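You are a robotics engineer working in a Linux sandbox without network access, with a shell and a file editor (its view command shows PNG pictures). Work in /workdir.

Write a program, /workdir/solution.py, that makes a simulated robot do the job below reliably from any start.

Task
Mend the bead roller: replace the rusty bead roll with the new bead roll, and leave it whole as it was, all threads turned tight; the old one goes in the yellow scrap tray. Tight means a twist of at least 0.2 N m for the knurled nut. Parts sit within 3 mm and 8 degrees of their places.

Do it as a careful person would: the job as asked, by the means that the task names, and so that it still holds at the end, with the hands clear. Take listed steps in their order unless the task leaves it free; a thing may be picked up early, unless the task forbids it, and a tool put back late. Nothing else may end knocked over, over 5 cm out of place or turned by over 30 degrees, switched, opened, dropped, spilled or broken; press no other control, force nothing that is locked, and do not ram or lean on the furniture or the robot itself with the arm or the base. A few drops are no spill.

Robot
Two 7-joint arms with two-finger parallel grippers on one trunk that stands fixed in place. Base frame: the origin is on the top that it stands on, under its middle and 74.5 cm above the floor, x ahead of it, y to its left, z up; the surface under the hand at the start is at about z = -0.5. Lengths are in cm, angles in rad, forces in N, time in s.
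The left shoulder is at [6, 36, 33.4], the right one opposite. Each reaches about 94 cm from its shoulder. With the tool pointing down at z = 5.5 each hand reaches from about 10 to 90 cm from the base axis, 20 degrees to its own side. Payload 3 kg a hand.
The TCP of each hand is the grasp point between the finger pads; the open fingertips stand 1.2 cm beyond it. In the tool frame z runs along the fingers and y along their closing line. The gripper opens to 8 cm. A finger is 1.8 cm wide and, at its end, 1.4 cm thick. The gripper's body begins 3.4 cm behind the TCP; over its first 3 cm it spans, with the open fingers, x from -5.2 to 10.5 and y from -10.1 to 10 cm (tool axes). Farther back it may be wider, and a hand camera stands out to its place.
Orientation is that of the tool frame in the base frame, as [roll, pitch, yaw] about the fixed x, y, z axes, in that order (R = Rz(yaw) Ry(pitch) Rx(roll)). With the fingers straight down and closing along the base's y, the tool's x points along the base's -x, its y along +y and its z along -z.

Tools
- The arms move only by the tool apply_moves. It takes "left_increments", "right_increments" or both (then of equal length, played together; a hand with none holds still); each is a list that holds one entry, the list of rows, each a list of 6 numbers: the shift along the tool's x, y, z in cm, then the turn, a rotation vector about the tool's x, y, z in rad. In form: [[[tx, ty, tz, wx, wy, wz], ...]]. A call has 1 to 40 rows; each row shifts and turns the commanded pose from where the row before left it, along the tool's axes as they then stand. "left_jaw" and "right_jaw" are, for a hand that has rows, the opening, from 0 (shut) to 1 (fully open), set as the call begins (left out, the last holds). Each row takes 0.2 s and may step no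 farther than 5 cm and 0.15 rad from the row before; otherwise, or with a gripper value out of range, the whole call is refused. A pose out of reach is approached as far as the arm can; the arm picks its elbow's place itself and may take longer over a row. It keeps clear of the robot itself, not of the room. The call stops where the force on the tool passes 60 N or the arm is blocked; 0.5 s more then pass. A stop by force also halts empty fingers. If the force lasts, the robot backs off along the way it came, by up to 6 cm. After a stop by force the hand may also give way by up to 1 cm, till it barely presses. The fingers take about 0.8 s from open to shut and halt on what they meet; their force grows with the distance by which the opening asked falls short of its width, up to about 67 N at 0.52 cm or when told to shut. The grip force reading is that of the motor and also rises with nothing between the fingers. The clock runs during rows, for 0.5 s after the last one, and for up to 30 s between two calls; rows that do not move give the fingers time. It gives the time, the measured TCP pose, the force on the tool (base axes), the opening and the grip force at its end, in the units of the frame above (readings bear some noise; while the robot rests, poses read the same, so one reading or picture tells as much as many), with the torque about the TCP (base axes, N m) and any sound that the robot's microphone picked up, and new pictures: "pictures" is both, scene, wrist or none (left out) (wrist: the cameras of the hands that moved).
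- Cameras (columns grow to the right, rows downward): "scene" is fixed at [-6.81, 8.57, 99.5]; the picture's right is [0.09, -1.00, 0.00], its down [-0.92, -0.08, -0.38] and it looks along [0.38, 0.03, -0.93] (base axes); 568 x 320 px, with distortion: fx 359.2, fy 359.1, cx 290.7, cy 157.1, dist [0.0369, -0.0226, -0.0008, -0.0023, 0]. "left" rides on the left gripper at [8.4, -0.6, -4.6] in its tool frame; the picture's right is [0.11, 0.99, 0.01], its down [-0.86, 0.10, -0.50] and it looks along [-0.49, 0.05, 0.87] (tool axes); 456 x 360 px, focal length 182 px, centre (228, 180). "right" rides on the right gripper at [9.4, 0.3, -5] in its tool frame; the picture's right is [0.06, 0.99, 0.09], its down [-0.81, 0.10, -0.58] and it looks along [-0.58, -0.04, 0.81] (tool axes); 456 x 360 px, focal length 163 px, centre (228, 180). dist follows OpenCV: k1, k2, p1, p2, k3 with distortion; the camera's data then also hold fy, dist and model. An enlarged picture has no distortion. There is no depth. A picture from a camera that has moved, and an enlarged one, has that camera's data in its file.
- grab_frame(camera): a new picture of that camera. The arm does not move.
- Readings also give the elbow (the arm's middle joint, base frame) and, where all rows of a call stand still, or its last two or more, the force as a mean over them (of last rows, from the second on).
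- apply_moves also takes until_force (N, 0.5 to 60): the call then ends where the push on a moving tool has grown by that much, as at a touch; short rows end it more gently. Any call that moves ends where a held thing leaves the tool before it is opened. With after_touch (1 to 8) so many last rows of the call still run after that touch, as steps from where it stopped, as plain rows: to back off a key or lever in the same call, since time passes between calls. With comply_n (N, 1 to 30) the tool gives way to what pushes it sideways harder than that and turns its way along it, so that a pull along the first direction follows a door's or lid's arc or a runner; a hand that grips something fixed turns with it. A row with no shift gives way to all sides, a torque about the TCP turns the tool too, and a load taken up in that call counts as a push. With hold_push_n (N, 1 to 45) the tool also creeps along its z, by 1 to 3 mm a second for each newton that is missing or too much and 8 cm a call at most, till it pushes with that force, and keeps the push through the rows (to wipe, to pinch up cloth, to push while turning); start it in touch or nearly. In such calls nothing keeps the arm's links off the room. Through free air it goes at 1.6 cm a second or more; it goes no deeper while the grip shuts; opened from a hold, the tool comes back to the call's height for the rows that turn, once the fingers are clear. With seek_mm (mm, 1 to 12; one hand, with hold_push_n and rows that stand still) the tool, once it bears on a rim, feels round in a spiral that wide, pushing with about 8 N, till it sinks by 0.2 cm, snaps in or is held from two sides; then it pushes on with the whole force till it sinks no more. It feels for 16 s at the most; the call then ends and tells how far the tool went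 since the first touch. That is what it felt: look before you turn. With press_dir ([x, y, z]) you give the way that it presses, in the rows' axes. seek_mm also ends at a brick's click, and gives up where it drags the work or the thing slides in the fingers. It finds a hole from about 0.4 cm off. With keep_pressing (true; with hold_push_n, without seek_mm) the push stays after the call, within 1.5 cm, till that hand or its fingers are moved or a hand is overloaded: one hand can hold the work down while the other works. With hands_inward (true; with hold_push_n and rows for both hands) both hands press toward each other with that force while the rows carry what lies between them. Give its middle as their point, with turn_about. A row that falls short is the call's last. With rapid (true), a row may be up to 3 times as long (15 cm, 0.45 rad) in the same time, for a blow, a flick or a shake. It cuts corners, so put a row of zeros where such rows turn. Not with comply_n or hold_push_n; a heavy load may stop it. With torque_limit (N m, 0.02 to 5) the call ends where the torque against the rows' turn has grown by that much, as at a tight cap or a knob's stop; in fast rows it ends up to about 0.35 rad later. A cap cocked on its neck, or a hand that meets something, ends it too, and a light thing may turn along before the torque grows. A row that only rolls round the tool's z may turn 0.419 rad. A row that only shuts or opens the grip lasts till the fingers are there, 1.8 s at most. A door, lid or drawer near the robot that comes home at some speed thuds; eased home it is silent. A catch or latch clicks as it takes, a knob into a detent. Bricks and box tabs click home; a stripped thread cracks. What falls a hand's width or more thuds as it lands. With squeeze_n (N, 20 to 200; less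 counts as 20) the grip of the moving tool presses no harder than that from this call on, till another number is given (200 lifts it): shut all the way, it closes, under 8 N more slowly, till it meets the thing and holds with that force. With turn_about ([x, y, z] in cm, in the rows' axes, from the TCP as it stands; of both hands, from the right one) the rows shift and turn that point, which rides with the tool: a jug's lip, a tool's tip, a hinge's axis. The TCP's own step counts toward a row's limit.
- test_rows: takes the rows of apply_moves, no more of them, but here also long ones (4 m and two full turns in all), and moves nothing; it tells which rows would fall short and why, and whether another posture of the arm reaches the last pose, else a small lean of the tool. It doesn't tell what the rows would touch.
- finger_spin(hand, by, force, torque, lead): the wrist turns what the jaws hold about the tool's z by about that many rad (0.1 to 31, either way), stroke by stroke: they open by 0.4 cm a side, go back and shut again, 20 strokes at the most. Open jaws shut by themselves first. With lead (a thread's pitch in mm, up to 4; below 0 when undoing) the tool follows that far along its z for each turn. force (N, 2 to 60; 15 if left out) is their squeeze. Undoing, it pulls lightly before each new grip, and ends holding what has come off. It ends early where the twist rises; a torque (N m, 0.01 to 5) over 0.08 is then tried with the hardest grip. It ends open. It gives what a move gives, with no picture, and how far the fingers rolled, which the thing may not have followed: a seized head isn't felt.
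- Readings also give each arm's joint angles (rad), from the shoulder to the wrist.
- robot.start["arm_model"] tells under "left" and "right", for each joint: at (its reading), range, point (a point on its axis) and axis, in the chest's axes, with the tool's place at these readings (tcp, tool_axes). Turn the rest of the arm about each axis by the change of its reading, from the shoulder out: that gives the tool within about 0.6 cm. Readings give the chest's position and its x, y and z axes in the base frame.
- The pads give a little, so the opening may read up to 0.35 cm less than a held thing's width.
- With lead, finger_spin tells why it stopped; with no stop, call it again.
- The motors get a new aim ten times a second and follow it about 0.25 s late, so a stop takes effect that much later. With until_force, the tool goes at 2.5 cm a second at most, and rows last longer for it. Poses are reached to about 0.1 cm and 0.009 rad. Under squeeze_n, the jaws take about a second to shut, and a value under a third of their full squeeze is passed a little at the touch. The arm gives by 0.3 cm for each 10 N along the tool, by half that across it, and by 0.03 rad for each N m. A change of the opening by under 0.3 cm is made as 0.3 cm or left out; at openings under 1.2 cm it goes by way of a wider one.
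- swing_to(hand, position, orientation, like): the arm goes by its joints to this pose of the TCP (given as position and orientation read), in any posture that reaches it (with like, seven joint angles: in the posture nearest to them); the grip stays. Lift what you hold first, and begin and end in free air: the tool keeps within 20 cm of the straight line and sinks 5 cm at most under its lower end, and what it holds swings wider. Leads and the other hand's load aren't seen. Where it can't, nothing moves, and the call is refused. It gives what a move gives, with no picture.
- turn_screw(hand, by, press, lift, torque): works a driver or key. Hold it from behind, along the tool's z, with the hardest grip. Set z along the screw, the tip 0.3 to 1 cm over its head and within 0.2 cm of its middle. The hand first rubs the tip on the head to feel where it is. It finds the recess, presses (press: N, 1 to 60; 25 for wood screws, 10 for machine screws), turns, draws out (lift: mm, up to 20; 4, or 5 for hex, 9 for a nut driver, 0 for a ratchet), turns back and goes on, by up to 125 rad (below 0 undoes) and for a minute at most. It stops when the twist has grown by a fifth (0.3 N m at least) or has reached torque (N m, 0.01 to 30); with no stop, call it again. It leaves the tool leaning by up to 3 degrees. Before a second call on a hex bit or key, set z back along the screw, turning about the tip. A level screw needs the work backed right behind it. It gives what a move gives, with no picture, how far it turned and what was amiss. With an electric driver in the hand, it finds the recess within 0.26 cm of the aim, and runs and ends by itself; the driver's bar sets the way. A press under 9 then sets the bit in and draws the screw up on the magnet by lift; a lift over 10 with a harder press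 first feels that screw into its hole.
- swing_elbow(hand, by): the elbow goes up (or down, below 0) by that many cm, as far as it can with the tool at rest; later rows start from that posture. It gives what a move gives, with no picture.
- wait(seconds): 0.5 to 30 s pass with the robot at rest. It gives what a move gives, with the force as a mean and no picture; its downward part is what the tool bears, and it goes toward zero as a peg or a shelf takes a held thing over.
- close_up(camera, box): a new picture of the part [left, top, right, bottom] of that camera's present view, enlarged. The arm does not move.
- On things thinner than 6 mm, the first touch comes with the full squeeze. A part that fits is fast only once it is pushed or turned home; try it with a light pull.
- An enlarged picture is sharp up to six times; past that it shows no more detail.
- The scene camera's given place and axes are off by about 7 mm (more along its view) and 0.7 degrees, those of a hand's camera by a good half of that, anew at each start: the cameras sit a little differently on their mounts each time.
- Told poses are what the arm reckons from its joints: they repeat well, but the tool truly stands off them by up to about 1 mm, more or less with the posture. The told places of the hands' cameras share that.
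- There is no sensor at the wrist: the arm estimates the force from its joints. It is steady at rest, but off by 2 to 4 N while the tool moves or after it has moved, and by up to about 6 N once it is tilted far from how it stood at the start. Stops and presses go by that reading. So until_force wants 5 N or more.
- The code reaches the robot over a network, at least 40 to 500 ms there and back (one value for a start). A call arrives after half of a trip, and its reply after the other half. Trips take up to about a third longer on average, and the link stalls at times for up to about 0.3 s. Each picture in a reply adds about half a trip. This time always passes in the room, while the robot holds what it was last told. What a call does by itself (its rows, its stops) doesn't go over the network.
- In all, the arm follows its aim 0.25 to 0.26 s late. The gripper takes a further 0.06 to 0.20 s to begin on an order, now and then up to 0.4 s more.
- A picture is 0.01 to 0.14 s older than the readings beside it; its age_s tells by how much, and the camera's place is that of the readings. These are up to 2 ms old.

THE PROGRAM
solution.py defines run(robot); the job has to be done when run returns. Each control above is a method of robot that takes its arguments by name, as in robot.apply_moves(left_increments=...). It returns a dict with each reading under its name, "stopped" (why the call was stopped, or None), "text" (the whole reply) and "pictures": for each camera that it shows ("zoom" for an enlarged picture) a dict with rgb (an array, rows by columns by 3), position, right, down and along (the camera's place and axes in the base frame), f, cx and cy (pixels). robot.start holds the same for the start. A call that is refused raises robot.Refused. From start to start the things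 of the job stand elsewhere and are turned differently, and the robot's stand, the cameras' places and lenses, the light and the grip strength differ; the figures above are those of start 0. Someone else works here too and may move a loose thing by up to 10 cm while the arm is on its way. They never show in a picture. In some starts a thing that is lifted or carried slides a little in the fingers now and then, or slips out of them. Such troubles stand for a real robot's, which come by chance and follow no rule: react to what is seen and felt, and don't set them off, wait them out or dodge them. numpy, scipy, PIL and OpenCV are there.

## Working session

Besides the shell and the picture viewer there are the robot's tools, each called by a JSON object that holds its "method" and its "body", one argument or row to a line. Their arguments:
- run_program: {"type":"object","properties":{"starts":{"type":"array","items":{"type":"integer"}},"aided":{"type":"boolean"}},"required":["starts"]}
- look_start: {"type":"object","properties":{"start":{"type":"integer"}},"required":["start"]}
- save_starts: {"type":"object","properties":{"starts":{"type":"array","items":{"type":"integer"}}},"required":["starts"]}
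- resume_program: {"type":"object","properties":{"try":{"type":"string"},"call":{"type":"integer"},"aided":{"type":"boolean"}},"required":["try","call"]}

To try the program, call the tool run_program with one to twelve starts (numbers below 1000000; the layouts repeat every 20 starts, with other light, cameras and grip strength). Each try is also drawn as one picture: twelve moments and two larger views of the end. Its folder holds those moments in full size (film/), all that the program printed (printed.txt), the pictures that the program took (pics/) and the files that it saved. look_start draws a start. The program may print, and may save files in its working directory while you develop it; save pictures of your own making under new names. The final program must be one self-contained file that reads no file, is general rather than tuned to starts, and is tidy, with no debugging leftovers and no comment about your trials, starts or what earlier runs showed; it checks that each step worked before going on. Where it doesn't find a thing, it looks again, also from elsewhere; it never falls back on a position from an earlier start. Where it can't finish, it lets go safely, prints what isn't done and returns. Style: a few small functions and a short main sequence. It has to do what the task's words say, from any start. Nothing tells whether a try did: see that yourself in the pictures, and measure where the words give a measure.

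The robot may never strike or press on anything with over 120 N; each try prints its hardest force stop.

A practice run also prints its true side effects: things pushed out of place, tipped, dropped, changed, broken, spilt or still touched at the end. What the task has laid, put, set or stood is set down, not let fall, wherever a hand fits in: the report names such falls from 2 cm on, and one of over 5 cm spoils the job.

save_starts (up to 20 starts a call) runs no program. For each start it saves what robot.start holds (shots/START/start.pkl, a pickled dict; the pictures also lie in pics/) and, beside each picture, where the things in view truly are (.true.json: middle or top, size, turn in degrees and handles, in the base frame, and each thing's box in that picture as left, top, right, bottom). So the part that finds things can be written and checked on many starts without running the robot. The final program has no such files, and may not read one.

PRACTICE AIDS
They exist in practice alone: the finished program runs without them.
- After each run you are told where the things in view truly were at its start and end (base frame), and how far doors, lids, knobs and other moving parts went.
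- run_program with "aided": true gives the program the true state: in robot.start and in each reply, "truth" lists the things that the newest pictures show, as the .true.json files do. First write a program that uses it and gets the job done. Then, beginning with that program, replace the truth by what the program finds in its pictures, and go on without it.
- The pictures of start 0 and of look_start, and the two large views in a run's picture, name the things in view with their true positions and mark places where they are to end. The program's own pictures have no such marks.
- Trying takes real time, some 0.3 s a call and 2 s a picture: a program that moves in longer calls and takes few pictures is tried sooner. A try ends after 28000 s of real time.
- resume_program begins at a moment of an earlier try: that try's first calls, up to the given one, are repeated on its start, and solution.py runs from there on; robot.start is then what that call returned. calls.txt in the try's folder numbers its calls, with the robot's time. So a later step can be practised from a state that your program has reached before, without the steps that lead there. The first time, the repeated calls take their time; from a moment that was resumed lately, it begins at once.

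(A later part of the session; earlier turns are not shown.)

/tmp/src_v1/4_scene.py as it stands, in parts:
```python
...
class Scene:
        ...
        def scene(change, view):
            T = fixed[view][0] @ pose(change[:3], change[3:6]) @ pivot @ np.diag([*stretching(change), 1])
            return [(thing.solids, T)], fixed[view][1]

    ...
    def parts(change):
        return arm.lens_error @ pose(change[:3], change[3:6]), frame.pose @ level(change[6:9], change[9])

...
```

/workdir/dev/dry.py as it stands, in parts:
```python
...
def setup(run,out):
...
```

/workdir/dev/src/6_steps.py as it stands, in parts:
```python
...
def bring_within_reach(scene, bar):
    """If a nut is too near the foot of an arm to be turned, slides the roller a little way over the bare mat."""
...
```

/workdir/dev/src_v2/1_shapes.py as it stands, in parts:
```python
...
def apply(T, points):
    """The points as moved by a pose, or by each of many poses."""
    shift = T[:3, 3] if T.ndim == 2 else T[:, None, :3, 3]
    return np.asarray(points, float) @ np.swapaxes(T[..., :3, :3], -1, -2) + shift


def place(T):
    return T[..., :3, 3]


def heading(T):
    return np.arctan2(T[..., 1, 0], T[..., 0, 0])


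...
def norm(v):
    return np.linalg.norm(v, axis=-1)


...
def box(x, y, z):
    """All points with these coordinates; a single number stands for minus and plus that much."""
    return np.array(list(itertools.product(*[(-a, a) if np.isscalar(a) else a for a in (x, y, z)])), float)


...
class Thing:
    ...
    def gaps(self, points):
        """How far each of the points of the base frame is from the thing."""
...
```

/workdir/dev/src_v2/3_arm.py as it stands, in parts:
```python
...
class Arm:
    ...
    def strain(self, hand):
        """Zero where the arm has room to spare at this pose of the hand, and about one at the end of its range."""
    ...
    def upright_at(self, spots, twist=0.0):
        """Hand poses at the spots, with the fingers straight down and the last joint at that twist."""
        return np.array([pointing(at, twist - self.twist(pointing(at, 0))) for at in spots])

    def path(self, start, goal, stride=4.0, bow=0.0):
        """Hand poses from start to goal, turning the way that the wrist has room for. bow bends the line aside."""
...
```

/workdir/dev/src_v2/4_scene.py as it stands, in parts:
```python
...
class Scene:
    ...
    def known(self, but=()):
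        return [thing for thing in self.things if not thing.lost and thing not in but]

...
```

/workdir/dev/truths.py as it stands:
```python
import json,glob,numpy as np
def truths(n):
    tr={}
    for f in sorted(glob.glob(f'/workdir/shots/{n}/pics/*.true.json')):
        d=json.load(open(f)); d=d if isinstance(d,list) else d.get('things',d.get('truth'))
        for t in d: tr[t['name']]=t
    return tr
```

```bash
cd /workdir && cat dev/src/6_*.py
```

```text
# ---------------------------------------------------------------- taking and putting

SLACK = 1.2
YAWS = np.arange(24) * np.pi / 12
PITCHES = np.linspace(-0.45, 0.8, 11)
TOO_HARD = 30


def best_hand(scene, arm, hands, part, prices=0, swings=(pose(),)):
    """The cost and the index of the easiest of these poses for a hand round the part, with room for the swings."""
    points, swung = hand_points(part.width + SLACK, arm.load), hands[:, None] @ swings
    prices = prices + 10 * arm.strain(swung).max(axis=1) ** 2 + 0.1 * abs(arm.twist(hands)) + 1e4 * (lean(hands) > 0.9)
    return cheapest(prices, lambda n: TOO_HARD * crowding(scene, apply(swung[n], points), 0.15, part)
                    + 15 * crowding(scene, apply(swung[n], HAND_SKIN), 1, part))


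def choose_grip(scene, part, goal=None, twist=None, grips=None):
    """The cost, the arm and the grip that best suit the part where it is and, if there is one, at the goal."""
    best = np.inf, None, None
    for arm, grip in itertools.product(scene.arms, grips or part.grips):
        here = part.pose @ part.turns @ grip
        prices = 10 * lean(here) ** 2 + abs(grip[0, 3]) + 1 + arm.side
        if twist is not None:
            prices += 8 * abs(arm.twist(here) - twist)
        if min(prices + 10 * arm.strain(here) ** 2) < best[0]:
            cost, n = best_hand(scene, arm, here, part, prices)
            if goal is not None and cost < best[0]:
                there = raised(goal, 0.3) @ part.turns @ grip
                cost += best_hand(scene, arm, there, part, 10 * lean(there) ** 2)[0]
            best = min(best, (cost, arm, part.turns[n] @ grip), key=lambda option: option[0])
    return best


def reach_for(scene, part, cost, arm, grip):
    """Brings the open hand round the part, looking at it on the way."""
    if cost > 2 * TOO_HARD:
        part.put(None)
        raise Trouble(f"no hand can get at the {part.name}")
    near = [thing for thing in scene.stands if not thing.lost and thing.gaps([place(part.pose)]) < 2]
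    travel(scene, arm, drawn_back(part.pose @ grip, 7), opening=part.width + SLACK)
    arm.unwind()
    for way in ((6, 5, 4, 3), (2.4, 1.8, 1.3, 0.9, 0.55, 0.3, 0.12, 0)):
        check(scene, *near, part)
        hands = [drawn_back(part.pose @ grip, by) for by in way]
        arm.follow(arm.path(arm.pose, hands[0]) + hands[1:], until_force=9)
        if norm(place(arm.pose) - place(hands[-1])) > 0.5:
            arm.move(drawn_back(arm.pose, 5))
            arm.beyond_reach.append(hands[-1])
            raise Trouble(f"the hand met something on its way to the {part.name}")


def let_go(arm, part):
    arm.follow([arm.pose, drawn_back(arm.pose, 2), drawn_back(arm.pose, 4)], opening=part.width + SLACK)


def shut_on(arm, part, rows=(), squeeze=None, **options):
    """Shuts the jaws on the part and runs the rows."""
    arm.play([STILL, *rows], opening=0, squeeze_n=squeeze or part.squeeze, **options)
    if arm.opening < 0.4:
        let_go(arm, part)
        raise Trouble(f"the fingers missed the {part.name}")


def lift(arm, part, grip):
    """Draws up the part that the jaws have shut on, and so lined up between them."""
    miss = place(inv(arm.pose) @ part.pose @ grip)
    arm.load, part.carrier, part.local = part, arm, pose(miss * (1, 0, 1)) @ inv(grip)
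    if not arm.move(raised(arm.pose, part.depth + 0.5), stride=0.5, until_force=15):
        let_go(arm, arm.unload())
        part.put(None)
        raise Trouble(f"the {part.name} does not come free")


def pick_up(scene, part, cost, arm, grip):
    reach_for(scene, part, cost, arm, grip)
    shut_on(arm, part)
    lift(arm, part, grip)
    return arm


def take(scene, part, goal):
    """Gives the arm that holds the part fit for the goal. A part that lies badly for that is first laid elsewhere."""
    if isinstance(part.carrier, Arm):
        return part.carrier
    if not (part.carrier or part.small) and choose_grip(scene, part, goal)[0] > TOO_HARD / 3:
        put_on_mat(scene, pick_up(scene, part, *choose_grip(scene, part)))
    return pick_up(scene, part, *choose_grip(scene, part, goal))


def lower(arm, hand, beyond=0.6):
    """Lowers the hand to that pose, or so far beyond, till it feels a touch. Gives the height over it where it stops."""
    height = arm.pose[2, 3] - hand[2, 3] - 0.2
    heights = [*np.arange(height, 0.5, -0.3), *np.arange(min(height, 0.4), -0.7, -0.12)]
    arm.follow([raised(hand, h) for h in heights if h > -beyond] + [raised(hand, -beyond)], until_force=6)
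    return arm.pose[2, 3] - hand[2, 3]


def set_down(scene, arm, spots, prices, stands=(), lies=None, swings=(pose(),)):
    """Sets the held part down on the best of the spots, and looks how it has come to lie."""
    part = arm.load
    lies = lies or [lie for lie in part.lies[0] @ part.turns if lie[0, 0] > 0.99 and lean(lie @ inv(part.local)) < 0.7]
    goals = np.vstack([spread(spots, YAWS, lie) for lie in lies or [part.resting(part.pose)]])
    hands = raised(goals, 0.8) @ inv(part.local)
    prices = np.resize(np.repeat(prices, len(YAWS)), len(hands)) + 10 * lean(hands) ** 2
    goal = goals[best_hand(scene, arm, hands, part, prices + abs(arm.twist(hands) - arm.twist(arm.pose)), swings)[1]]
    travel(scene, arm, raised(goal, 4.5) @ inv(part.local))
    if stands:
        check(scene, *stands)
    confirm(scene, part, arm.look())
    hand = goal @ inv(part.local)
    arm.move(raised(hand, 2), until_force=9)
    lowest = apply(hand, hand_points(arm.opening))[:, 2].min() - apply(goal, part.points)[:, 2].min()
    lower(arm, hand, min(0.6, lowest - 0.1))
    let_go(arm, arm.unload())
    if confirm(scene, part, arm.look()) < 1.1:
        find(scene, part)


def put_on_mat(scene, arm, **how):
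    """Lays the held part on the bare mat, close by, within easy reach and with room round it."""
    part = arm.load
    free = (TABLE % 3 == 0).all(axis=1) & (scene.room > part.span / 2 + 2)
    spots = TABLE[free] + (0, 0, scene.height)
    prices = (0.25 * norm(spots - place(arm.pose)) + 0.7 * (part.span / 2 + 7 - scene.room[free]).clip(0)
              + 20 * arm.strain(arm.upright_at(spots)))
    for thing in scene.known([part]):
        wish = part.span / 2 + (7 if np.ptp(thing.corners[:, 2]) > 5 else 5)
        prices += (wish - thing.gaps(spots)).clip(0) ** 2 / 3
    set_down(scene, arm, spots, prices, **how)


# ---------------------------------------------------------------- parts that have fallen

def leaning_grips(part):
    """Hand poses at each of the PITCHES that close across a level axis of the part, however it lies."""
    axes = np.vstack([(part.pose @ turn)[:3, :3].T for turn in part.turns]) if part.small else [
        unit(np.cross(part.pose[:3, 0], (0, 0, 1)))]
    yaws = {round(np.arctan2(y, x) + side * np.pi / 2, 2) for x, y, z in axes if abs(z) < 0.6 for side in (-1, 1)}
    hands = []
    for along in (0,) if part.small else (0, -2, 2, -5, 5):
        section = apply(part.pose, part.points if part.small else part.points * (0, 1, 1) + (along, 0, 0))
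        middle = apply(part.pose, part.middle + (along, 0, 0))
        for yaw, pitch, gap in itertools.product(yaws, PITCHES, (0.25, 0.75)[:1 + (np.ptp(section[:, 2]) > 1.7)]):
            height = section[:, 2].min() + gap + (TIP - PAD) * np.cos(pitch) + 0.85 * abs(np.sin(pitch))
            hands.append(drawn_back(pointing((*middle[:2], height), yaw, pitch), PAD))
    return np.array(hands)


def turn_over(scene, part):
    """Takes a fallen part as best it can, and sets it on the mat as nearly upright as the hand's leaning allows."""
    hands, ends = leaning_grips(part), np.array([pointing((0, 0, 0), 0, pitch) for pitch in PITCHES])
    held = inv(hands) @ part.pose
    tilts = tilt(ends @ held[:, None]) if part.small else abs((ends @ held[:, None])[..., 2, 0])
    askew = np.arccos(abs(held[:, 1, :3]).max(axis=1).clip(0, 1)) * part.small
    prices = 8 * tilts.min(axis=1) + 8 * askew + 2 * lean(hands) + norm(apply(held, [part.middle])[:, 0])
    options = [(*best_hand(scene, arm, hands, part, prices - prices.min() + arm.side), arm) for arm in scene.arms]
    cost, n, arm = min(options, key=lambda option: option[0])
    pick_up(scene, part, cost, arm, inv(held[n]))
    end = ends[np.argmin(tilts[n] + 0.05 * abs(PITCHES))]
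    swings = inv(end) @ ends[::5] if tilts[n].min() > 0.4 else [pose()]
    put_on_mat(scene, arm, lies=[part.resting(end @ part.local)], swings=swings)


def set_right(scene, part):
    """Sees to it that a loose part is found, and that it lies upright where a hand can take it."""
    for _ in range(8):
        if part.lost:
            find(scene, part)
        upright = tilt(part.pose @ part.turns).min() < 0.2
        if part.carrier or upright and choose_grip(scene, part)[0] < TOO_HARD:
            return
        turn_over(scene, part)
    raise Trouble(f"the {part.name} does not stay upright")


# ---------------------------------------------------------------- the steps of the job

STROKE, TIGHT, FIRMLY = 3.77, 0.2, 1.3


def lay_aside(scene, part):
    if part.carrier or scene.frame.gaps(apply(part.pose, part.skin)).min() < 1:
        put_on_mat(scene, take(scene, part, scene.seat(part)))


def scrap(scene, roll):
    tray = scene.tray
    arm = take(scene, roll, raised(tray.pose, 4))
    spots = scene.floor(apply(tray.pose, box((-2, 0, 2), (-1.5, 0, 1.5), [0])))
    set_down(scene, arm, spots, norm(spots - place(tray.pose)), [tray])
    if tray.bounds.distance(apply(inv(tray.pose) @ raised(roll.pose, -1), box(5, [0], [0]))).max() > 0:
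        raise Trouble("the rusty roll does not lie in the tray")


def guide_in(scene, arm, part, stop=0.0, twist=None):
    """Lowers the held part to that height over its seat, by sight and then by touch. Tells whether it stops there."""
    hands = raised(scene.seat(part), stop) @ part.turns @ inv(part.local)
    off_twist = 0 if twist is None else 8 * abs(arm.twist(hands) - twist)
    turn = part.turns[best_hand(scene, arm, hands, part, 10 * lean(hands) ** 2 + off_twist)[1]]
    travel(scene, arm, raised(scene.seat(part) @ turn, part.depth + 3.5) @ inv(part.local))
    for height in (1.3, 0.5):
        check(scene, scene.frame, part)
        arm.move(raised(scene.seat(part) @ turn, part.depth + height) @ inv(part.local), stride=0.5, until_force=9)
    check(scene, scene.frame)
    return abs(lower(arm, raised(scene.seat(part) @ turn, stop) @ inv(part.local))) < 0.4


def check_seated(scene, part):
    check(scene, scene.frame, part)
    if abs(scene.over_seat(part)) > 0.3:
        raise Trouble(f"the {part.name} is not in its seat")


def fit(scene, part):
    if part.carrier is scene.frame and abs(scene.over_seat(part)) < 0.2:
        return
    arm = take(scene, part, scene.seat(part))
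    if not guide_in(scene, arm, part):
        arm.move(raised(arm.pose, part.depth + 1), stride=0.5)
        raise Trouble(f"the {part.name} has not gone home")
    let_go(arm, arm.unload(scene.frame))
    check_seated(scene, part)


def turning(angle, step=0.419, lead=PITCH):
    """Rows that roll the hand by that angle, tightening if it is positive, and follow the thread."""
    n = int(np.ceil(abs(angle) / step))
    return [[0, 0, lead * angle / n / (2 * np.pi), 0, 0, angle / n]] * n


def pressing(depth):
    """Rows that bear down on the nut, which keeps the roller from turning along, or that let up again."""
    return [STILL] * 2 + [[0, 0, depth / 4, 0, 0, 0]] * 4


def stroke(arm, nut, rows, **options):
    """Grips the nut and turns it, and keeps count of its height."""
    before = arm.twist(arm.pose)
    shut_on(arm, nut, rows, **options)
    nut.local = raised(nut.local, (arm.twist(arm.pose) - before) * PITCH / (2 * np.pi))


def swing_back(arm, nut, twist):
    """Opens the jaws, and takes the hand back to that twist and to the height at which it grips the nut."""
    sunk = float((nut.pose @ nut.grips[0] - arm.pose)[2, 3])
    rows = [STILL, [0, 0, -sunk * (abs(sunk) > 0.12), 0, 0, 0]] + turning(float(arm.twist(arm.pose) - twist), lead=0)
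    arm.play(rows, opening=nut.width + SLACK)


def holds_fast(arm):
    """Tries what the jaws hold with a light pull."""
    before = arm.pose[2, 3]
    arm.play([[0, 0, -0.3, 0, 0, 0]])
    if arm.pose[2, 3] - before > 0.15:
        return False
    arm.play([[0, 0, 0.3, 0, 0, 0]])
    return True


def unscrew(scene, nut):
    if nut.carrier is not scene.frame:
        return
    cost, arm, grip = choose_grip(scene, nut, twist=-STROKE / 2)
    reach_for(scene, nut, cost, arm, grip)
    stroke(arm, nut, pressing(FIRMLY) + turning(-STROKE / 6, 0.07) + pressing(-FIRMLY), squeeze=200)
    for n in range(18):
        swing_back(arm, nut, -STROKE / 2)
        if n == 0:
            check(scene, scene.frame)
        stroke(arm, nut, turning(-STROKE))
        if n >= 5 and not holds_fast(arm):
            nut.put(arm.pose @ inv(grip))
            return lift(arm, nut, grip)
    let_go(arm, nut)
    raise Trouble("the knurled nut does not come off")


def start_thread(scene, nut):
    arm = take(scene, nut, scene.seat(nut))
    on_stud = guide_in(scene, arm, nut, nut.depth, STROKE / 2)
    if on_stud:
        arm.play(turning(STROKE), turn_about=place(nut.local).tolist())
    if not on_stud or not holds_fast(arm):
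        arm.move(raised(arm.pose, 2))
        raise Trouble("the knurled nut has not caught its thread")
    let_go(arm, arm.unload(scene.frame))
    nut.local = raised(nut.seat, nut.depth - 0.15)


def twist_home(scene, arm, nut, felt):
    """One stroke in small steps. Tells whether the nut gets tight: it resists, or the pressed roller turns along."""
    stood, roller = scene.frame.pose, [thing for thing in scene.known() if thing.colour == scene.frame.colour]
    shut_on(arm, nut, pressing(FIRMLY), squeeze=200)
    for row in turning(STROKE, 0.2):
        arm.play([row])
        felt.append(arm.torque)
        scene.snap([arm.look()], roller, place(nut.pose), np.linspace(-0.3, 0.3, 5), np.linspace(-0.25, 0.1, 36))
        turns_along = heading(inv(stood) @ scene.frame.pose) < -0.05
        resists = np.mean(felt[-2:]) - np.percentile(felt, 25) > 1.65 * TIGHT
        if turns_along or resists:
            break
    arm.play(([] if turns_along else turning(0.1, 0.04)) + pressing(-FIRMLY))
    return turns_along or resists


def screw_on(scene, nut):
    """Runs the nut nearly down with a light grip, and tightens it with a hard one."""
    if nut.carrier is not scene.frame:
        start_thread(scene, nut)
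    cost, arm, grip = choose_grip(scene, nut, twist=STROKE / 2)
    reach_for(scene, nut, cost, arm, grip)
    for _ in range(14):
        angle = min(STROKE, ((nut.local - nut.seat)[2, 3] - 0.16) * 2 * np.pi / PITCH)
        if angle > 0.5:
            stroke(arm, nut, turning(float(angle)), squeeze=20, torque_limit=0.3)
            swing_back(arm, nut, STROKE / 2)
    felt = []
    for _ in range(4):
        if twist_home(scene, arm, nut, felt):
            let_go(arm, nut)
            return check_seated(scene, nut)
        swing_back(arm, nut, STROKE / 2)
    let_go(arm, nut)
    raise Trouble("the knurled nut does not get tight")


def slide_roller(scene, bar, goal):
    """Slides the roller by its bar to the goal, unless it stands about there."""
    def astray():
        return norm(apply(goal, frame.corners) - apply(frame.pose, frame.corners)).max()

    frame = scene.frame
    if astray() < 1.5:
        return
    grips = [pose((x, 0, 0)) @ grip for x in (0, -3, 3) for grip in bar.grips]
    cost, arm, grip = choose_grip(scene, bar, grips=grips)
    reach_for(scene, bar, cost, arm, grip)
    shut_on(arm, bar, squeeze=200)
    frame.put(frame.pose, arm)
    arm.move(goal @ inv(frame.local), stride=0.3, until_force=30)
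    frame.put(level((*frame.pose[:2, 3], scene.height), heading(frame.pose)))
    let_go(arm, bar)
    check(scene, frame)
    if astray() > 1.5:
        raise Trouble("the bead roller has not slid all the way")


def bring_within_reach(scene, bar):
    """If a nut is too near the foot of an arm to be turned, slides the roller a little way over the bare mat."""
    frame, steps = scene.frame, np.arange(-10, 11, 2)
    shifts = box(steps, steps, [0])
    goals = scene.home @ spread(shifts, [0], pose())
    prices = norm(shifts * (1, 1.5, 0)) + 12 * shifts.any(axis=1)
    for spots in apply(goals, box(0.4 * frame.span, [0], [11])).swapaxes(0, 1):
        prices += 10 * np.min([arm.strain(arm.upright_at(spots)) for arm in scene.arms], axis=0) ** 2
    others = [thing for thing in scene.known([frame]) if thing.carrier is not frame]
    _, best = cheapest(prices, lambda n: sum(
        10 * max(0, 4 - thing.gaps(apply(goals[n], frame.skin)).min()) for thing in others) * shifts[n].any())
    slide_roller(scene, bar, goals[best])


def put_back(scene, bar):
    slide_roller(scene, bar, scene.home)


def attempt(step, scene, *parts):
    """Does a step. If it goes wrong, the hand is emptied and the step begins anew from what is then seen."""
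    for failures in range(8):
        try:
            if failures and scene.at_work.load:
                put_on_mat(scene, scene.at_work)
            for thing in (scene.frame, scene.tray):
                if thing.lost and step not in (overlook, withdraw):
                    find(scene, thing)
            for part in parts:
                set_right(scene, part)
            return step(scene, *parts)
        except Trouble as trouble:
            if failures == 7:
                raise
            print(f"Trying again: {trouble}.")


def survey(scene):
    """Finds everything on the table, and gives the parts."""
    views = attempt(overlook, scene)
    nuts, bar, keepers, old, new = make_parts(attempt(size_up, scene))
    for part in (*nuts, bar, *keepers, old):
        part.put(scene.seat(part), scene.frame)
    scene.things += [*nuts, bar, *keepers, old, new]
    if not scene.recognise(views, new, list(scene.guesses(views, new)), LOOSE):
        find(scene, new)
    return nuts, bar, keepers, old, new


def withdraw(scene):
    """Sets down what a hand may still hold, and takes it clear of the work."""
    arm = scene.at_work
    if arm.load:
        put_on_mat(scene, arm)
    travel(scene, scene.at_work, scene.at_work.lookouts[0])


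def mend(scene, steps):
    """Lists the steps, and strikes each off when it is done."""
    nuts, bar, keepers, old, new = survey(scene)
    steps += [(bring_within_reach, bar)] + [(step, nut) for nut in nuts for step in (unscrew, lay_aside)]
    steps += [(lay_aside, part) for part in (bar, *keepers)] + [(scrap, old)]
    steps += [(fit, part) for part in (new, *keepers, bar)] + [(screw_on, nut) for nut in nuts] + [(put_back, bar)]
    while steps:
        attempt(steps[0][0], scene, steps[0][1])
        del steps[0]


def run(robot):
    scene, steps = Scene(robot), []
    try:
        mend(scene, steps)
        print("The bead roller is mended.")
    except (Trouble, robot.Refused) as trouble:
        left = ", ".join(f"{step.__name__.replace('_', ' ')} ({part.name})" for step, part in steps)
        print(f"Giving up: {trouble}. Not done: {left or 'the whole job'}.")
    try:
        attempt(withdraw, scene)
    except (Trouble, robot.Refused) as trouble:
        print(f"The hands are not clear: {trouble}.")
```

```bash
cd /workdir && cat dev/debug.py dev/dry.py dev/offline.py dev/ins.py dev/build.py dev/lg.py
```

```text
# ================================================================ debugging wrapper (development only)
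import time as _time, pickle as _pickle, traceback as _tb, os as _os
np.set_printoptions(precision=2, suppress=True, linewidth=200)
_D = dict(clock=0, calls=0, truth=[], n=0, depth=0, pics=0, quiet=0, shares=[])
_LOG = open('log.txt', 'w'); _REC = open('replies.pkl', 'wb')
def _log(*a):
    print('%6.1f %3d' % (_D['clock'], _D['calls']), ' ' * _D['depth'], *a, file=_LOG, flush=True)
_NAMES = {'bead roller': 'bead roller frame', 'keeper': 'bearing keeper', 'rusty roll': 'rusty bead roll', 'new roll': 'new bead roll', 'leaflet': 'bead roller leaflet'}
def _err(thing):
    if thing.lost: return 'lost'
    c = apply(thing.pose, thing.middle)
    ts = [t for t in _D['truth'] if t['name'] == _NAMES.get(thing.name, thing.name) and 'centre' in t]
    if not ts: return 'at %s' % c
    t = min(ts, key=lambda t: norm(c - t['centre']))
    return 'ERR %s yaw %.0f tilt %s/%.0f' % (c - t['centre'], np.degrees(wrap(2 * (heading(thing.pose) - np.radians(t['yaw']))) / 2), t['tilt'], np.degrees(tilt(thing.pose)))
def _record(k, kw, r):
    r = dict(r); r['pictures'] = {c: {a: b for a, b in p.items() if a != 'rgb'} for c, p in (r.get('pictures') or {}).items()}
    _pickle.dump((k, kw, r), _REC); _REC.flush()
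class _Robot:
    def __init__(s, r): s.r = r; s.start = r.start; s.Refused = r.Refused; _record('start', {}, r.start)
    def __getattr__(s, k):
        f = getattr(s.r, k)
        def g(**kw):
            try: r = f(**kw)
            except s.Refused as e:
                _log('!! REFUSED', k, e); _record(k, kw, dict(refused=str(e))); raise
            _record(k, kw, r); _D['calls'] += 1; _D['clock'] = r.get('clock', _D['clock'])
            if r.get('pictures'):
                _D['pics'] += 1; names = {t['name'] for t in r.get('truth') or []}
                _D['truth'] = (r.get('truth') or []) + [t for t in _D['truth'] if t['name'] not in names]
            else:
                h = kw.get('hand') or ('left' if 'left_increments' in kw else 'right')
                if h + '_position' in r:
                    rows = kw.get(h + '_increments', [[]])[0]
                    _log('.', k[:6], h[0], len(rows), {a: (round(b, 2) if isinstance(b, float) else b) for a, b in kw.items() if 'incr' not in a and a not in ('hand', 'turn_about', 'position', 'orientation', 'like')} or '', np.array(r[h + '_position']), 'F', np.array(r[h + '_ft_force']), 'Mz', r[h + '_moment'][2], 'w', r[h + '_gripper_width'], 'q', np.array(r[h + '_joint angles']), (r['stopped'] or '')[:150], *[l for l in r['text'].split('\n') if 'sound' in l or 'heard' in l or 'short' in l])
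            return r
        return g
def _trace(name):
    f = globals()[name]
    def g(*a, **k):
        _log('>', name, *[x.name for x in a if isinstance(x, (Thing, Arm))]); _D['depth'] += 1
        try:
            r = f(*a, **k)
            if isinstance(r, (bool, float, np.floating, np.bool_)): _log('=', name, round(float(r), 3))
            return r
        except Trouble as t:
            if not hasattr(t, 'told'): t.told = 1; _log('!! TROUBLE', t)
            raise
        finally: _D['depth'] -= 1
    g.__name__ = name; globals()[name] = g
for _n in 'overlook size_up withdraw unscrew lay_aside scrap fit start_thread screw_on find inspect turn_over put_on_mat reach_for lift lower holds_fast guide_in twist_home slide_roller'.split():
    if _n in globals(): _trace(_n)
_share = share
def share(*a):
    r = _share(*a); _D['shares'] = _D['shares'][-1:] + [r]; return r
_edge_votes = edge_votes
def edge_votes(view, things, which):
    _D['last'] = _D.get('last', [])[-3:] + [(view, things)]; return _edge_votes(view, things, which)
def _overlay(pairs, name):
    ims = []
    for view, things in pairs:
        im = (255 * (view.rgb / 255.) ** 0.7).astype(np.uint8)
        pts, nr = edge_points(view, things, 0, 3) if things else ([], [])
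        if len(pts):
            px = view.pixels(apply(things[0][1], pts)); g, w = nearest_edges(view, px, nr, 3)
            for p, ok in zip(px.round().astype(int), (abs(g) < 1.2) & (w > 0.2)): im[p[1], p[0]] = (0, 255, 0) if ok else (255, 0, 0)
        ims.append(cv2.resize(im, (456, 360), interpolation=cv2.INTER_AREA) if len(pairs) > 1 else im)
    cv2.imwrite(name, np.hstack(ims)[..., ::-1], [cv2.IMWRITE_JPEG_QUALITY, 92])
_measure = Scene.measure
def _m(self, views, thing, leeway, reaches=NEAR):
    before = thing.local.copy(); t = _time.process_time()
    ok = _measure(self, views, thing, leeway, reaches)
    if _D['quiet']:
        _D['tries'].append((round(float(ok), 2), np.array(_D['shares']), _err(thing))); return ok
    d = inv(before) @ thing.local; _D['n'] += 1
    _log('m%03d' % _D['n'], thing.name, 'OK' if ok else 'NO', getattr(thing.carrier, 'name', '-')[:5], 'sc', np.array(_D['shares']), 'd', place(thing.local) - place(before), np.round(turn_of(d), 3).tolist(), _err(thing), '%.1fs' % (_time.process_time() - t))
    _overlay(_D['last'][-len(views):], 'm%03d.jpg' % _D['n'])
    return ok
Scene.measure = _m
_recognise = Scene.recognise
def _r(self, views, thing, guesses, *a):
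    t = _time.process_time(); _D['quiet'] += 1; _D['tries'] = []
    try: ok = _recognise(self, views, thing, guesses, *a)
    finally: _D['quiet'] -= 1
    _D['n'] += 1; tries = sorted(_D['tries'], key=lambda x: -x[1] @ (1, .45))
    _log('R%03d' % _D['n'], thing.name, 'OK' if ok else 'NO', len(guesses), len(tries), _err(thing), '%.1fs' % (_time.process_time() - t), *['%s' % x[1] for x in tries[:3]])
    _overlay([(v.zoom, [] if thing.lost else [(thing.solids, v.zoom.from_base @ thing.pose)] + self.in_the_way(v.zoom, [thing])) for v in views], 'm%03d.jpg' % _D['n'])
    return ok
Scene.recognise = _r
_choose = choose_grip
def choose_grip(scene, part, *a, **k):
    t = _time.process_time(); cost, arm, grip = _choose(scene, part, *a, **k); h = part.pose @ grip
    _log('grip %.1f' % cost, arm.name, place(h), 'in part', place(grip), 'lean %.2f twist %.2f strain %.2f clear %.2f' % (lean(h), arm.twist(h), arm.strain(h), scene.clearance(apply(h, hand_points(part.width + SLACK)), [part])), '%.1fs' % (_time.process_time() - t))
    return cost, arm, grip
_scene_init = Scene.__init__
def _i(self, robot):
    _D['scene'] = self; _scene_init(self, robot)
Scene.__init__ = _i
_run = run
def run(robot):
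    t = _time.time()
    try: _run(_Robot(robot))
    except Exception: _log(_tb.format_exc()); print(_tb.format_exc()[-700:])
    print('clock %.0f calls %d pics %d real %.0f cpu %.0f' % (_D['clock'], _D['calls'], _D['pics'], _time.time() - t, _time.process_time()))
"""dry.py OUT RUN...: survey from the tape, then a purely kinematic robot (no vision) to smoke-test the planning"""
import sys; sys.path.insert(0,'/workdir/dev')
import offline, numpy as np, re, types
from scipy.spatial.transform import Rotation
class Kin:
    class Refused(Exception): pass
    def __init__(s,S,scene):
        s.S=S; s.scene=scene; s.start={}; s.T={a.name:a.pose.copy() for a in scene.arms}; s.w={a.name:a.opening for a in scene.arms}; s.t=0; s.worst=[]
    def apply_moves(s,**kw):
        S=s.S; h='left' if 'left_increments' in kw else 'right'; arm=s.scene.arms[h=='left']; stopped=None
        if h+'_jaw' in kw: s.w[h]=8*kw[h+'_jaw'] or 2.8
        for r in kw[h+'_increments'][0]:
            assert all(isinstance(v,(int,float)) for v in r), r
            assert S.norm(r[:3])<=5 and (S.norm(r[3:])<=0.15 or S.norm(r[3:5])==0 and abs(r[5])<=.4191), r
            s.T[h]=s.T[h]@S.pose(r[:3],r[3:]); s.t+=.2
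            if 'until_force' not in kw and S.norm(r[:3])>2.1:
                s.worst.append((round(float(s.scene.clearance(S.apply(s.T[h],S.hand_points(s.w[h],arm.load)),[arm.load])),2),round(float(arm.strain(s.T[h])),2),S._D['calls']))
        out=dict(clock=s.t,stopped=stopped,text='')
        for n,T in s.T.items(): out.update({n+'_position':T[:3,3].copy(),n+'_orientation':Rotation.from_matrix(T[:3,:3]).as_euler('xyz'),n+'_gripper_width':s.w[n],n+'_joint angles':[0]*7,n+'_ft_force':[0]*3,n+'_moment':[0]*3})
        return out
def setup(run,out):
    S=offline.module(out=out); tape=offline.Tape(run); scene=S.Scene(S._Robot(tape)); travel=S.travel
    def taped(scene,arm,goal,**k):
        while tape.recs[tape.n+1][0]=='apply_moves': arm.play([S.STILL])
    S.travel=taped; parts=S.survey(scene); S.travel=travel
    lower=S.lower; S.lower=lambda arm,hand,beyond=0: lower(arm,hand,0)
    kin=Kin(S,scene)
    for a in scene.arms: a.robot=S._Robot(kin)
    S.Arm.look=lambda self,points=None: types.SimpleNamespace(arm=self)
    S.Scene.measure=lambda *a,**k: 1.3
    S.holds_fast=lambda arm: bool(arm.load) or arm.pose[2,3]>(scene.seat(parts[0][0])@parts[0][0].grips[0])[2,3]+.7
    S.twist_home=lambda *a: True
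    S.survey=lambda scene: parts
    return S,scene,parts,kin
if __name__=='__main__':
    for run in sys.argv[2:]:
        try: S,scene,parts,kin=setup(run,sys.argv[1])
        except offline.End as e: print(run,e); continue
        spots=[]; f=S.put_on_mat
        def p(scene,arm,**k):
            part=arm.load; f(scene,arm,**k); spots.append('%s%s'%(part.name[:3],S.place(part.pose)[:2].round().astype(int)))
        S.put_on_mat=p
        S.mend(scene,[]); S.withdraw(scene)
        g=re.findall(r'grip (\S+) (\w).*\n.*reach_for',open('log.txt').read())
        print(run,' '.join(a+b for a,b in g),'|',*spots,'| clear',min(kin.worst),'strain',max(kin.worst,key=lambda w:w[1]))
"""offline.py RUN [upto]: run the present source on the recorded replies of a run (log in /workdir/runs/off/). As a module: play(run, upto) -> S"""
import sys, os, glob, pickle, types, numpy as np
sys.path.insert(0,'/workdir/dev')
from PIL import Image
class End(BaseException): pass
def records(run):
    out=[]; f=open(f'/workdir/runs/{run}/replies.pkl','rb')
    try:
        while 1: out.append(pickle.load(f))
    except EOFError: return out
class Tape:
    class Refused(Exception): pass
    def __init__(s, run, upto=10**9):
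        s.recs=records(run); s.dir=f'/workdir/runs/{run}/pics/'; s.upto=upto; s.n=0; s.calls=0
        s.pics=[p for p in sorted(glob.glob(s.dir+'*.png'), key=lambda p:int(os.path.basename(p).split('_')[0])) if not os.path.basename(p).startswith('000_')]
        s.start=s.recs[0][2]
        for c,p in s.start['pictures'].items(): p['rgb']=np.array(Image.open(s.dir+f'000_{c}.png').convert('RGB'))
    def __getattr__(s,k):
        def g(**kw):
            s.n+=1
            if s.calls>=s.upto or s.n>=len(s.recs): raise End('end')
            k0,kw0,r=s.recs[s.n]
            if k0!=k: raise End('differs at call %d: %s, was %s'%(s.calls+1,k,k0))
            if 'refused' in r: raise s.Refused(r['refused'])
            s.calls+=1; r=dict(r); r['pictures']={c:dict(p,rgb=np.array(Image.open(s.pics.pop(0)).convert('RGB'))) for c,p in r['pictures'].items()}
            return r
        return g
def module(extra=('debug',), out='off'):
    d='/workdir/runs/'+out; os.makedirs(d,exist_ok=True); os.chdir(d)
    for f in glob.glob('m*.jpg'): os.remove(f)
    S=types.ModuleType('S')
    for f in sorted(glob.glob('/workdir/dev/src/*.py'))+['/workdir/dev/%s.py'%e for e in extra]: exec(compile(open(f).read(),f,'exec'),S.__dict__)
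    S.VIEWS=[]; init=S.View.__init__
    def i(self,*a): init(self,*a); self.call=S._D['calls']; S.VIEWS.append(self); del S.VIEWS[:-40]
    S.View.__init__=i
    return S
def play(run, upto=10**9, extra=('debug',), out='off'):
    S=module(extra,out)
    try: S.run(Tape(run,upto))
    except End as e: print(run, e)
    S.scene=S._D['scene']; return S
if __name__=='__main__': play(sys.argv[1], int((sys.argv+[10**9])[2]), ('debug',*sys.argv[3:]))
"""ins.py RUN...: per insertion, (part error - frame error) in tool axes, the in-hand correction, and where the touch came"""
import sys,re; sys.path.insert(0,'/workdir/dev')
import offline, numpy as np
from scipy.spatial.transform import Rotation
num=lambda s: np.array(s.split(),float); A={}
for run in sys.argv[1:]:
    R=[r for r in offline.records(run) if 'refused' not in r[2]]; L=open('/workdir/runs/%s/log.txt'%run).read().split('\n'); on=False; out=[]
    for l in L:
        m=re.search(r'> guide_in (\w+) (.*)',l)
        if m: on=True; hand,name=m[1],m[2]; d=0; pe=None
        if not on: continue
        m=re.search(r'(\d+) +m\d+ (.*?) OK .* d \[(.*?)\].*ERR \[(.*?)\]',l)
        if m:
            if m[2]==name: d=d+num(m[3]); pe=num(m[4]); call=int(m[1])
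            else: fe=num(m[4])
        if 'TROUBLE' in l: on=False
        if '= lower' in l and pe is not None:
            T=Rotation.from_euler('xyz',R[call][2][hand+'_orientation']).as_matrix(); on=False
            A.setdefault(name,[]).append([*(pe@T),*(fe@T),*d]); e=(pe-fe)@T
            out.append('%s%s p%+.0f f%+.0f y%+.0f d%+.0f,%+.0f>%.1f'%(name[:2],hand[0],100*(pe@T)[0],100*(fe@T)[0],100*e[1],100*d[0],100*d[2],float(l.split()[-1])))
    print(run[:3],run[9:],' | '.join(out))
np.set_printoptions(precision=2,suppress=True,linewidth=200)
for k,v in A.items(): print(k,len(v),'med',np.median(v,0),'sd',np.std(v,0))
import sys,glob
fs=sorted(glob.glob('/workdir/dev/src/*.py'))+['/workdir/dev/%s.py'%a for a in sys.argv[1:]]
s=''.join(open(f).read() for f in fs); compile(s,'solution.py','exec'); open('/workdir/solution.py','w').write(s); print(s.count('\n'),'lines')
"""lg.py RUN from to : compact log lines;  lg.py RUN t [before after]: around troubles"""
import sys,re
L=open('/workdir/runs/%s/log.txt'%sys.argv[1]).read().split('\n')
def short(l,q='q' in sys.argv):
    if not q: l=re.sub(r' q \[.*?\]','',l)
    l=re.sub(r'stopped in row (\d+) \(\w+ hand\): ',r'STOP\1 ',l).replace('the force on the tool changed by as much as was asked','touch')
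    l=re.sub(r'; the commanded pose.*','',l).replace('apply_ ','').replace("'",'').replace('until_force','uf').replace('squeeze_n','sq').replace('right_','').replace('left_','').replace('torque_limit','tl')
    return re.sub(r' +',' ',l).replace('[ ','[').replace(' ]',']')[:210]
if sys.argv[2]=='t':
    b,a=int(sys.argv[3]),int(sys.argv[4]); keep=set(); n=0
    for i,l in enumerate(L):
        if 'TROUBLE' in l and n<int((sys.argv+[99])[5]): keep|=set(range(max(0,i-b),min(len(L),i+a+1))); n+=1
    for i in sorted(keep): print(('' if i-1 in keep else '--\n')+short(L[i]))
else:
    for l in L:
        w=l.split()
        if len(w)>1 and w[1].isdigit() and int(sys.argv[2])<=int(w[1])<=int(sys.argv[3]): print(short(l))
```

```bash
cd /workdir && cat > dev/reach.py <<'EOF'
"""reach.py RUN...: what bring_within_reach decides"""
import sys; sys.path.insert(0,'/workdir/dev')
import dry, offline, numpy as np
for run in sys.argv[1:]:
    try: S,scene,parts,kin=dry.setup(run,'off')
    except offline.End as e: print(run,e); continue
    fr=scene.frame
    nuts=S.apply(fr.pose,S.box(0.4*fr.span,[0],[11]))
    got=[]
    S.slide_roller=lambda scene,bar,goal: got.append(goal)
    S.bring_within_reach(scene,parts[1])
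    others=[t for t in scene.known([fr]) if t.carrier is not fr]
    print(run,'frame',S.place(fr.pose)[:2].round(1),'yaw %.0f'%np.degrees(S.heading(fr.pose)),'nuts',nuts[:,:2].round(0).tolist(),'dL',S.norm(nuts[:,:2]-(6,36)).round(1),'strain',[a.strain(a.upright_at(nuts)).round(1).tolist() for a in scene.arms],'shift',(S.place(got[0])-S.place(fr.pose))[:2].round(1) if got else None,{t.name[:6]:round(float(t.gaps(S.apply(fr.pose,fr.skin)).min()),1) for t in others})
EOF
ls runs | grep -E '^0(2|3)' | tr '\n' ' '; python3 dev/reach.py 032_start16 032_start5 032_start31 023_start7
```

```text
020_start4 021_start20 021_start21 021_start22 021_start23 021_start25 021_start26 021_start27 021_start28 021_start29 021_start30 022_start4 022_start7 022_start8 022_start9 023_start4 023_start7 023_start8 023_start9 024_start4 024_start7 024_start8 024_start9 025_start12 025_start13 025_start14 025_start4 025_start8 026_start13 026_start26 026_start30 027_start26 027_start4 027_start8 028_start26 028_start8 029_start13 029_start26 029_start30 029_start8 030_start26 030_start31 030_start32 030_start33 030_start34 030_start35 030_start4 030_start8 031_start26 031_start31 031_start35 031_start36 032_start10 032_start16 032_start2 032_start31 032_start5 032_start6 032_start16 frame [21.6 15.5] yaw 175 nuts [[29.0, 15.0], [14.0, 16.0]] dL [31.3 21.4] strain [[0.0, 1.5], [0.6, 3.9]] shift [0. 0.] {'scrap ': 16.2, 'roll r': 7.1, 'leafle': 11.2, 'trunk': 3.1, 'new ro': 10.1}
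032_start5 frame [23.1 11.1] yaw -70 nuts [[21.0, 18.0], [26.0, 4.0]] dL [23.  37.5] strain [[1.0, 0.0], [3.3, 0.0]] shift [0. 0.] {'scrap ': 4.5, 'roll r': 12.5, 'leafle': 20.2, 'trunk': 3.1, 'new ro': 15.3}
032_start31 frame [19.  18.1] yaw -96 nuts [[20.0, 26.0], [18.0, 11.0]] dL [17.3 28.2] strain [[2.9, 0.0], [5.2, 1.6]] shift [ 7.5 -4.9] {'scrap ': 15.1, 'roll r': 6.6, 'leafle': 24.1, 'trunk': 3.0, 'new ro': 8.9}
023_start7 frame [26.3 15.1] yaw -75 nuts [[24.0, 22.0], [28.0, 8.0]] dL [22.9 35.9] strain [[1.1, 0.0], [3.4, 0.0]] shift [0. 0.] {'scrap ': 10.4, 'roll r': 9.8, 'leafle': 5.1, 'trunk': 3.2, 'new ro': 12.7}
```

```bash
cd /workdir && python3 dev/lg.py 032_start16 18 40 q | cut -c1-230 | head -40
```

```text
 29.1 20 . r 15 {jaw: 0.62} [21.55 15.59 17.29] F [1.3 -0.6 1.9] Mz 0.0 w 4.97 q [0.66 0.25 0.62 2.25 -0.22 0.69 -0.63] 
 33.0 23 . r 14 {jaw: 0.62} [29.67 19.53 17.33] F [-0.9 0.6 1.4] Mz 0.08 w 4.97 q [0.41 0.52 0.8 1.99 -0.49 0.85 -2.47] 
 33.0 25 m005 bead roller OK - sc [0.73 0.75] d [-0.01 -0.06 -0.09] [0.0, 0.0, -0.0] ERR [-0.03 0.01 -0.07] yaw 0 tilt 0/0 0.5s
 33.0 25 = size_up 0.945
 33.0 25 R006 new roll OK 4 4 ERR [-0.06 0.18 0.] yaw -0 tilt 11/0 0.6s [0.7 0.92] [0.34 0.99] [0.29 0.96]
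 33.0 25 > slide_roller bridge bar
 33.0 25 > unscrew knurled nut
 33.0 25 grip 24.4 right [14.04 16.14 10.49] in part [0. 0. 1.55] lean 0.00 twist -1.76 strain 1.52 clear 0.35 0.0s
 33.0 25 > reach_for knurled nut right
 57.2 26 . r 33 {jaw: 0.49} [14.02 16.16 38.17] F [-0.2 -0.5 1.9] Mz -0.04 w 3.98 q [0.52 -0.14 0.86 2.05 0.12 1.19 0.89] right hand out of reach, approached as far as the arm can: row 28 (row 28: the arm would
 60.3 27 . r 6 {uf: 9} [16.38 10.59 38.15] F [-1.2 -0.1 1.3] Mz 0.0 w 3.98 q [0.54 -0.34 0.73 2.21 0.24 1.2 0.72] 
 60.3 27 !! TROUBLE the right arm does not reach that far
 60.3 27 > unscrew knurled nut
 60.3 27 grip 24.4 right [14.04 16.14 10.49] in part [0. 0. 1.55] lean 0.00 twist -1.76 strain 1.52 clear 0.35 0.0s
 60.3 27 > reach_for knurled nut right
 64.7 28 . r 6 {jaw: 0.49} [15.56 12.55 31.87] F [0.6 -0.9 1.5] Mz 0.12 w 3.98 q [0.52 -0.21 0.82 2.27 0.18 1.03 0.8] right hand out of reach, approached as far as the arm can: row 2 (row 2: the arm would meet 
 67.8 29 . r 6 {uf: 9} [17.93 7.03 32.48] F [-0.4 -1.4 0.5] Mz -0.02 w 3.98 q [0.56 -0.39 0.7 2.4 0.28 1.06 0.64] 
 67.8 29 !! TROUBLE the right arm does not reach that far
 67.8 29 > unscrew knurled nut
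 67.8 29 grip 24.4 right [14.04 16.14 10.49] in part [0. 0. 1.55] lean 0.00 twist -1.76 strain 1.52 clear 0.35 0.0s
 67.8 29 > reach_for knurled nut right
 72.2 30 . r 5 {jaw: 0.49} [15.71 12.11 25.48] F [-1.1 -0.8 0.6] Mz 0.06 w 3.98 q [0.5 -0.1 0.87 2.36 0.11 0.85 0.84] right hand out of reach, approached as far as the arm can: row 3 (row 3: the arm would meet 
 75.3 31 . r 6 {uf: 9} [17.99 6.77 26.57] F [-0.6 0.4 0.4] Mz -0.01 w 3.98 q [0.54 -0.3 0.75 2.5 0.27 0.89 0.65] 
 75.3 31 !! TROUBLE the right arm does not reach that far
 75.3 31 > unscrew knurled nut
 75.3 31 grip 24.4 right [14.04 16.14 10.49] in part [0. 0. 1.55] lean 0.00 twist -1.76 strain 1.52 clear 0.35 0.0s
 75.3 31 > reach_for knurled nut right
 79.5 32 . r 5 {jaw: 0.49} [15.72 12.42 22.65] F [-0.6 -0.3 0.1] Mz 0.0 w 3.98 q [0.48 -0.02 0.89 2.38 0.02 0.77 0.91] right hand out of reach, approached as far as the arm can: row 3 (row 3: the arm would meet
 82.6 33 . r 6 {uf: 9} [17.94 7.07 23.99] F [-0.8 0.4 1.5] Mz 0.05 w 3.98 q [0.51 -0.24 0.79 2.52 0.24 0.81 0.69] 
 82.6 33 !! TROUBLE the right arm does not reach that far
 82.6 33 > unscrew knurled nut
 82.6 33 grip 24.4 right [14.04 16.14 10.49] in part [0. 0. 1.55] lean 0.00 twist -1.76 strain 1.52 clear 0.35 0.0s
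 82.6 33 > reach_for knurled nut right
 86.6 34 . r 4 {jaw: 0.49} [15.51 12.71 21.44] F [-1. -1.1 2.2] Mz 0.04 w 3.98 q [0.47 0.03 0.9 2.38 -0.03 0.75 0.96] right hand out of reach, approached as far as the arm can: row 2 (row 2: the arm would meet 
 89.7 35 . r 6 {uf: 9} [17.86 7.39 22.95] F [0.9 -0.2 2.1] Mz 0.05 w 3.98 q [0.49 -0.2 0.82 2.52 0.21 0.77 0.71] 
 89.7 35 !! TROUBLE the right arm does not reach that far
 89.7 35 > unscrew knurled nut
 89.7 35 grip 24.4 right [14.04 16.14 10.49] in part [0. 0. 1.55] lean 0.00 twist -1.76 strain 1.52 clear 0.35 0.0s
 89.7 35 > reach_for knurled nut right
 94.0 36 . r 5 {jaw: 0.49} [15.66 12.34 22.66] F [0.7 -0.7 1.1] Mz 0.08 w 3.98 q [0.47 -0.02 0.91 2.38 0.03 0.78 0.91] right hand out of reach, approached as far as the arm can: row 2 (row 2: the arm would meet
```

```bash
cd /workdir && grep -o 'row [0-9]*: the arm would[^)]*' runs/032_start16/log.txt | cut -c1-150 | sort | uniq -c | head; grep -oh 'the arm would meet [a-z ]*' runs/0*/log.txt | sort | uniq -c; python3 - <<'EOF'
import sys; sys.path.insert(0,'dev')
from truths import truths
import numpy as np
for n in range(20):
    t=truths(n)
    t=t if isinstance(t,dict) else {x['name']:x for x in t}
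    f=t['bead roller frame']; f=f[0] if isinstance(f,list) else f
    c=np.array(f['centre'][:2]); y=np.radians(f['yaw']); s=max(f['size'][:2])/20
    nuts=[c+k*8*s*np.array([np.cos(y),np.sin(y)]) for k in (1,-1)]
    print(n,c.round(0),round(f['yaw']),f['size'],[(int(np.hypot(*(p-(6,36)))),int(np.hypot(*p))) for p in nuts])
EOF
```

```text
      1 row 28: the arm would meet the other arm; short by 1.9 cm and 0.0 rad
      1 row 2: the arm would meet the other arm; short by 0.4 cm and 0.0 rad
      1 row 2: the arm would meet the other arm; short by 0.9 cm and 0.0 rad
      1 row 2: the arm would meet the other arm; short by 1.0 cm and 0.0 rad
      1 row 2: the arm would meet the other arm; short by 1.1 cm and 0.0 rad
      1 row 3: the arm would meet the other arm; short by 1.0 cm and 0.0 rad
      1 row 3: the arm would meet the other arm; short by 1.8 cm and 0.0 rad
      1 row 3: the arm would meet the other arm; short by 3.0 cm and 0.0 rad
     84 the arm would meet the other arm
      2 the arm would meet the robot
0 [29. 10.] -125 [19.7, 10.8, 10.9] [(37, 24), (33, 37)]
1 [22. 11.] -125 [20.0, 11.0, 11.0] [(33, 18), (28, 32)]
2 [21.  1.] -82 [19.1, 10.5, 10.5] [(45, 23), (30, 22)]
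3 [29. 21.] -115 [19.6, 10.8, 10.8] [(29, 29), (27, 43)]
4 [28. 10.] -90 [19.4, 10.7, 10.7] [(39, 27), (28, 32)]
5 [23. 11.] -70 [18.7, 10.3, 10.3] [(37, 25), (23, 27)]
6 [36.  1.] -98 [19.3, 10.6, 10.6] [(51, 35), (41, 38)]
7 [26. 15.] -75 [19.0, 10.4, 10.5] [(36, 29), (22, 33)]
8 [23. 12.] -159 [19.4, 10.7, 10.7] [(28, 18), (32, 33)]
9 [38. 19.] -76 [19.9, 10.9, 11.0] [(41, 40), (31, 44)]
10 [34. 10.] -133 [18.5, 10.2, 10.2] [(38, 28), (38, 41)]
11 [19. 18.] -96 [19.0, 10.5, 10.5] [(28, 21), (17, 32)]
12 [36. -2.] -86 [18.6, 10.2, 10.3] [(54, 37), (42, 35)]
13 [34.  8.] -111 [19.0, 10.5, 10.5] [(43, 31), (37, 39)]
14 [28. 12.] -105 [19.6, 10.8, 10.8] [(37, 26), (29, 35)]
15 [39. 10.] -108 [20.0, 11.0, 11.0] [(45, 36), (39, 44)]
16 [22. 16.] -5 [19.0, 10.4, 10.5] [(31, 32), (21, 21)]
17 [25.  5.] -163 [19.2, 10.6, 10.6] [(35, 17), (38, 33)]
18 [26. 10.] -144 [19.0, 10.4, 10.5] [(32, 20), (33, 35)]
19 [32. 10.] -169 [19.4, 10.7, 10.7] [(33, 25), (41, 40)]
```

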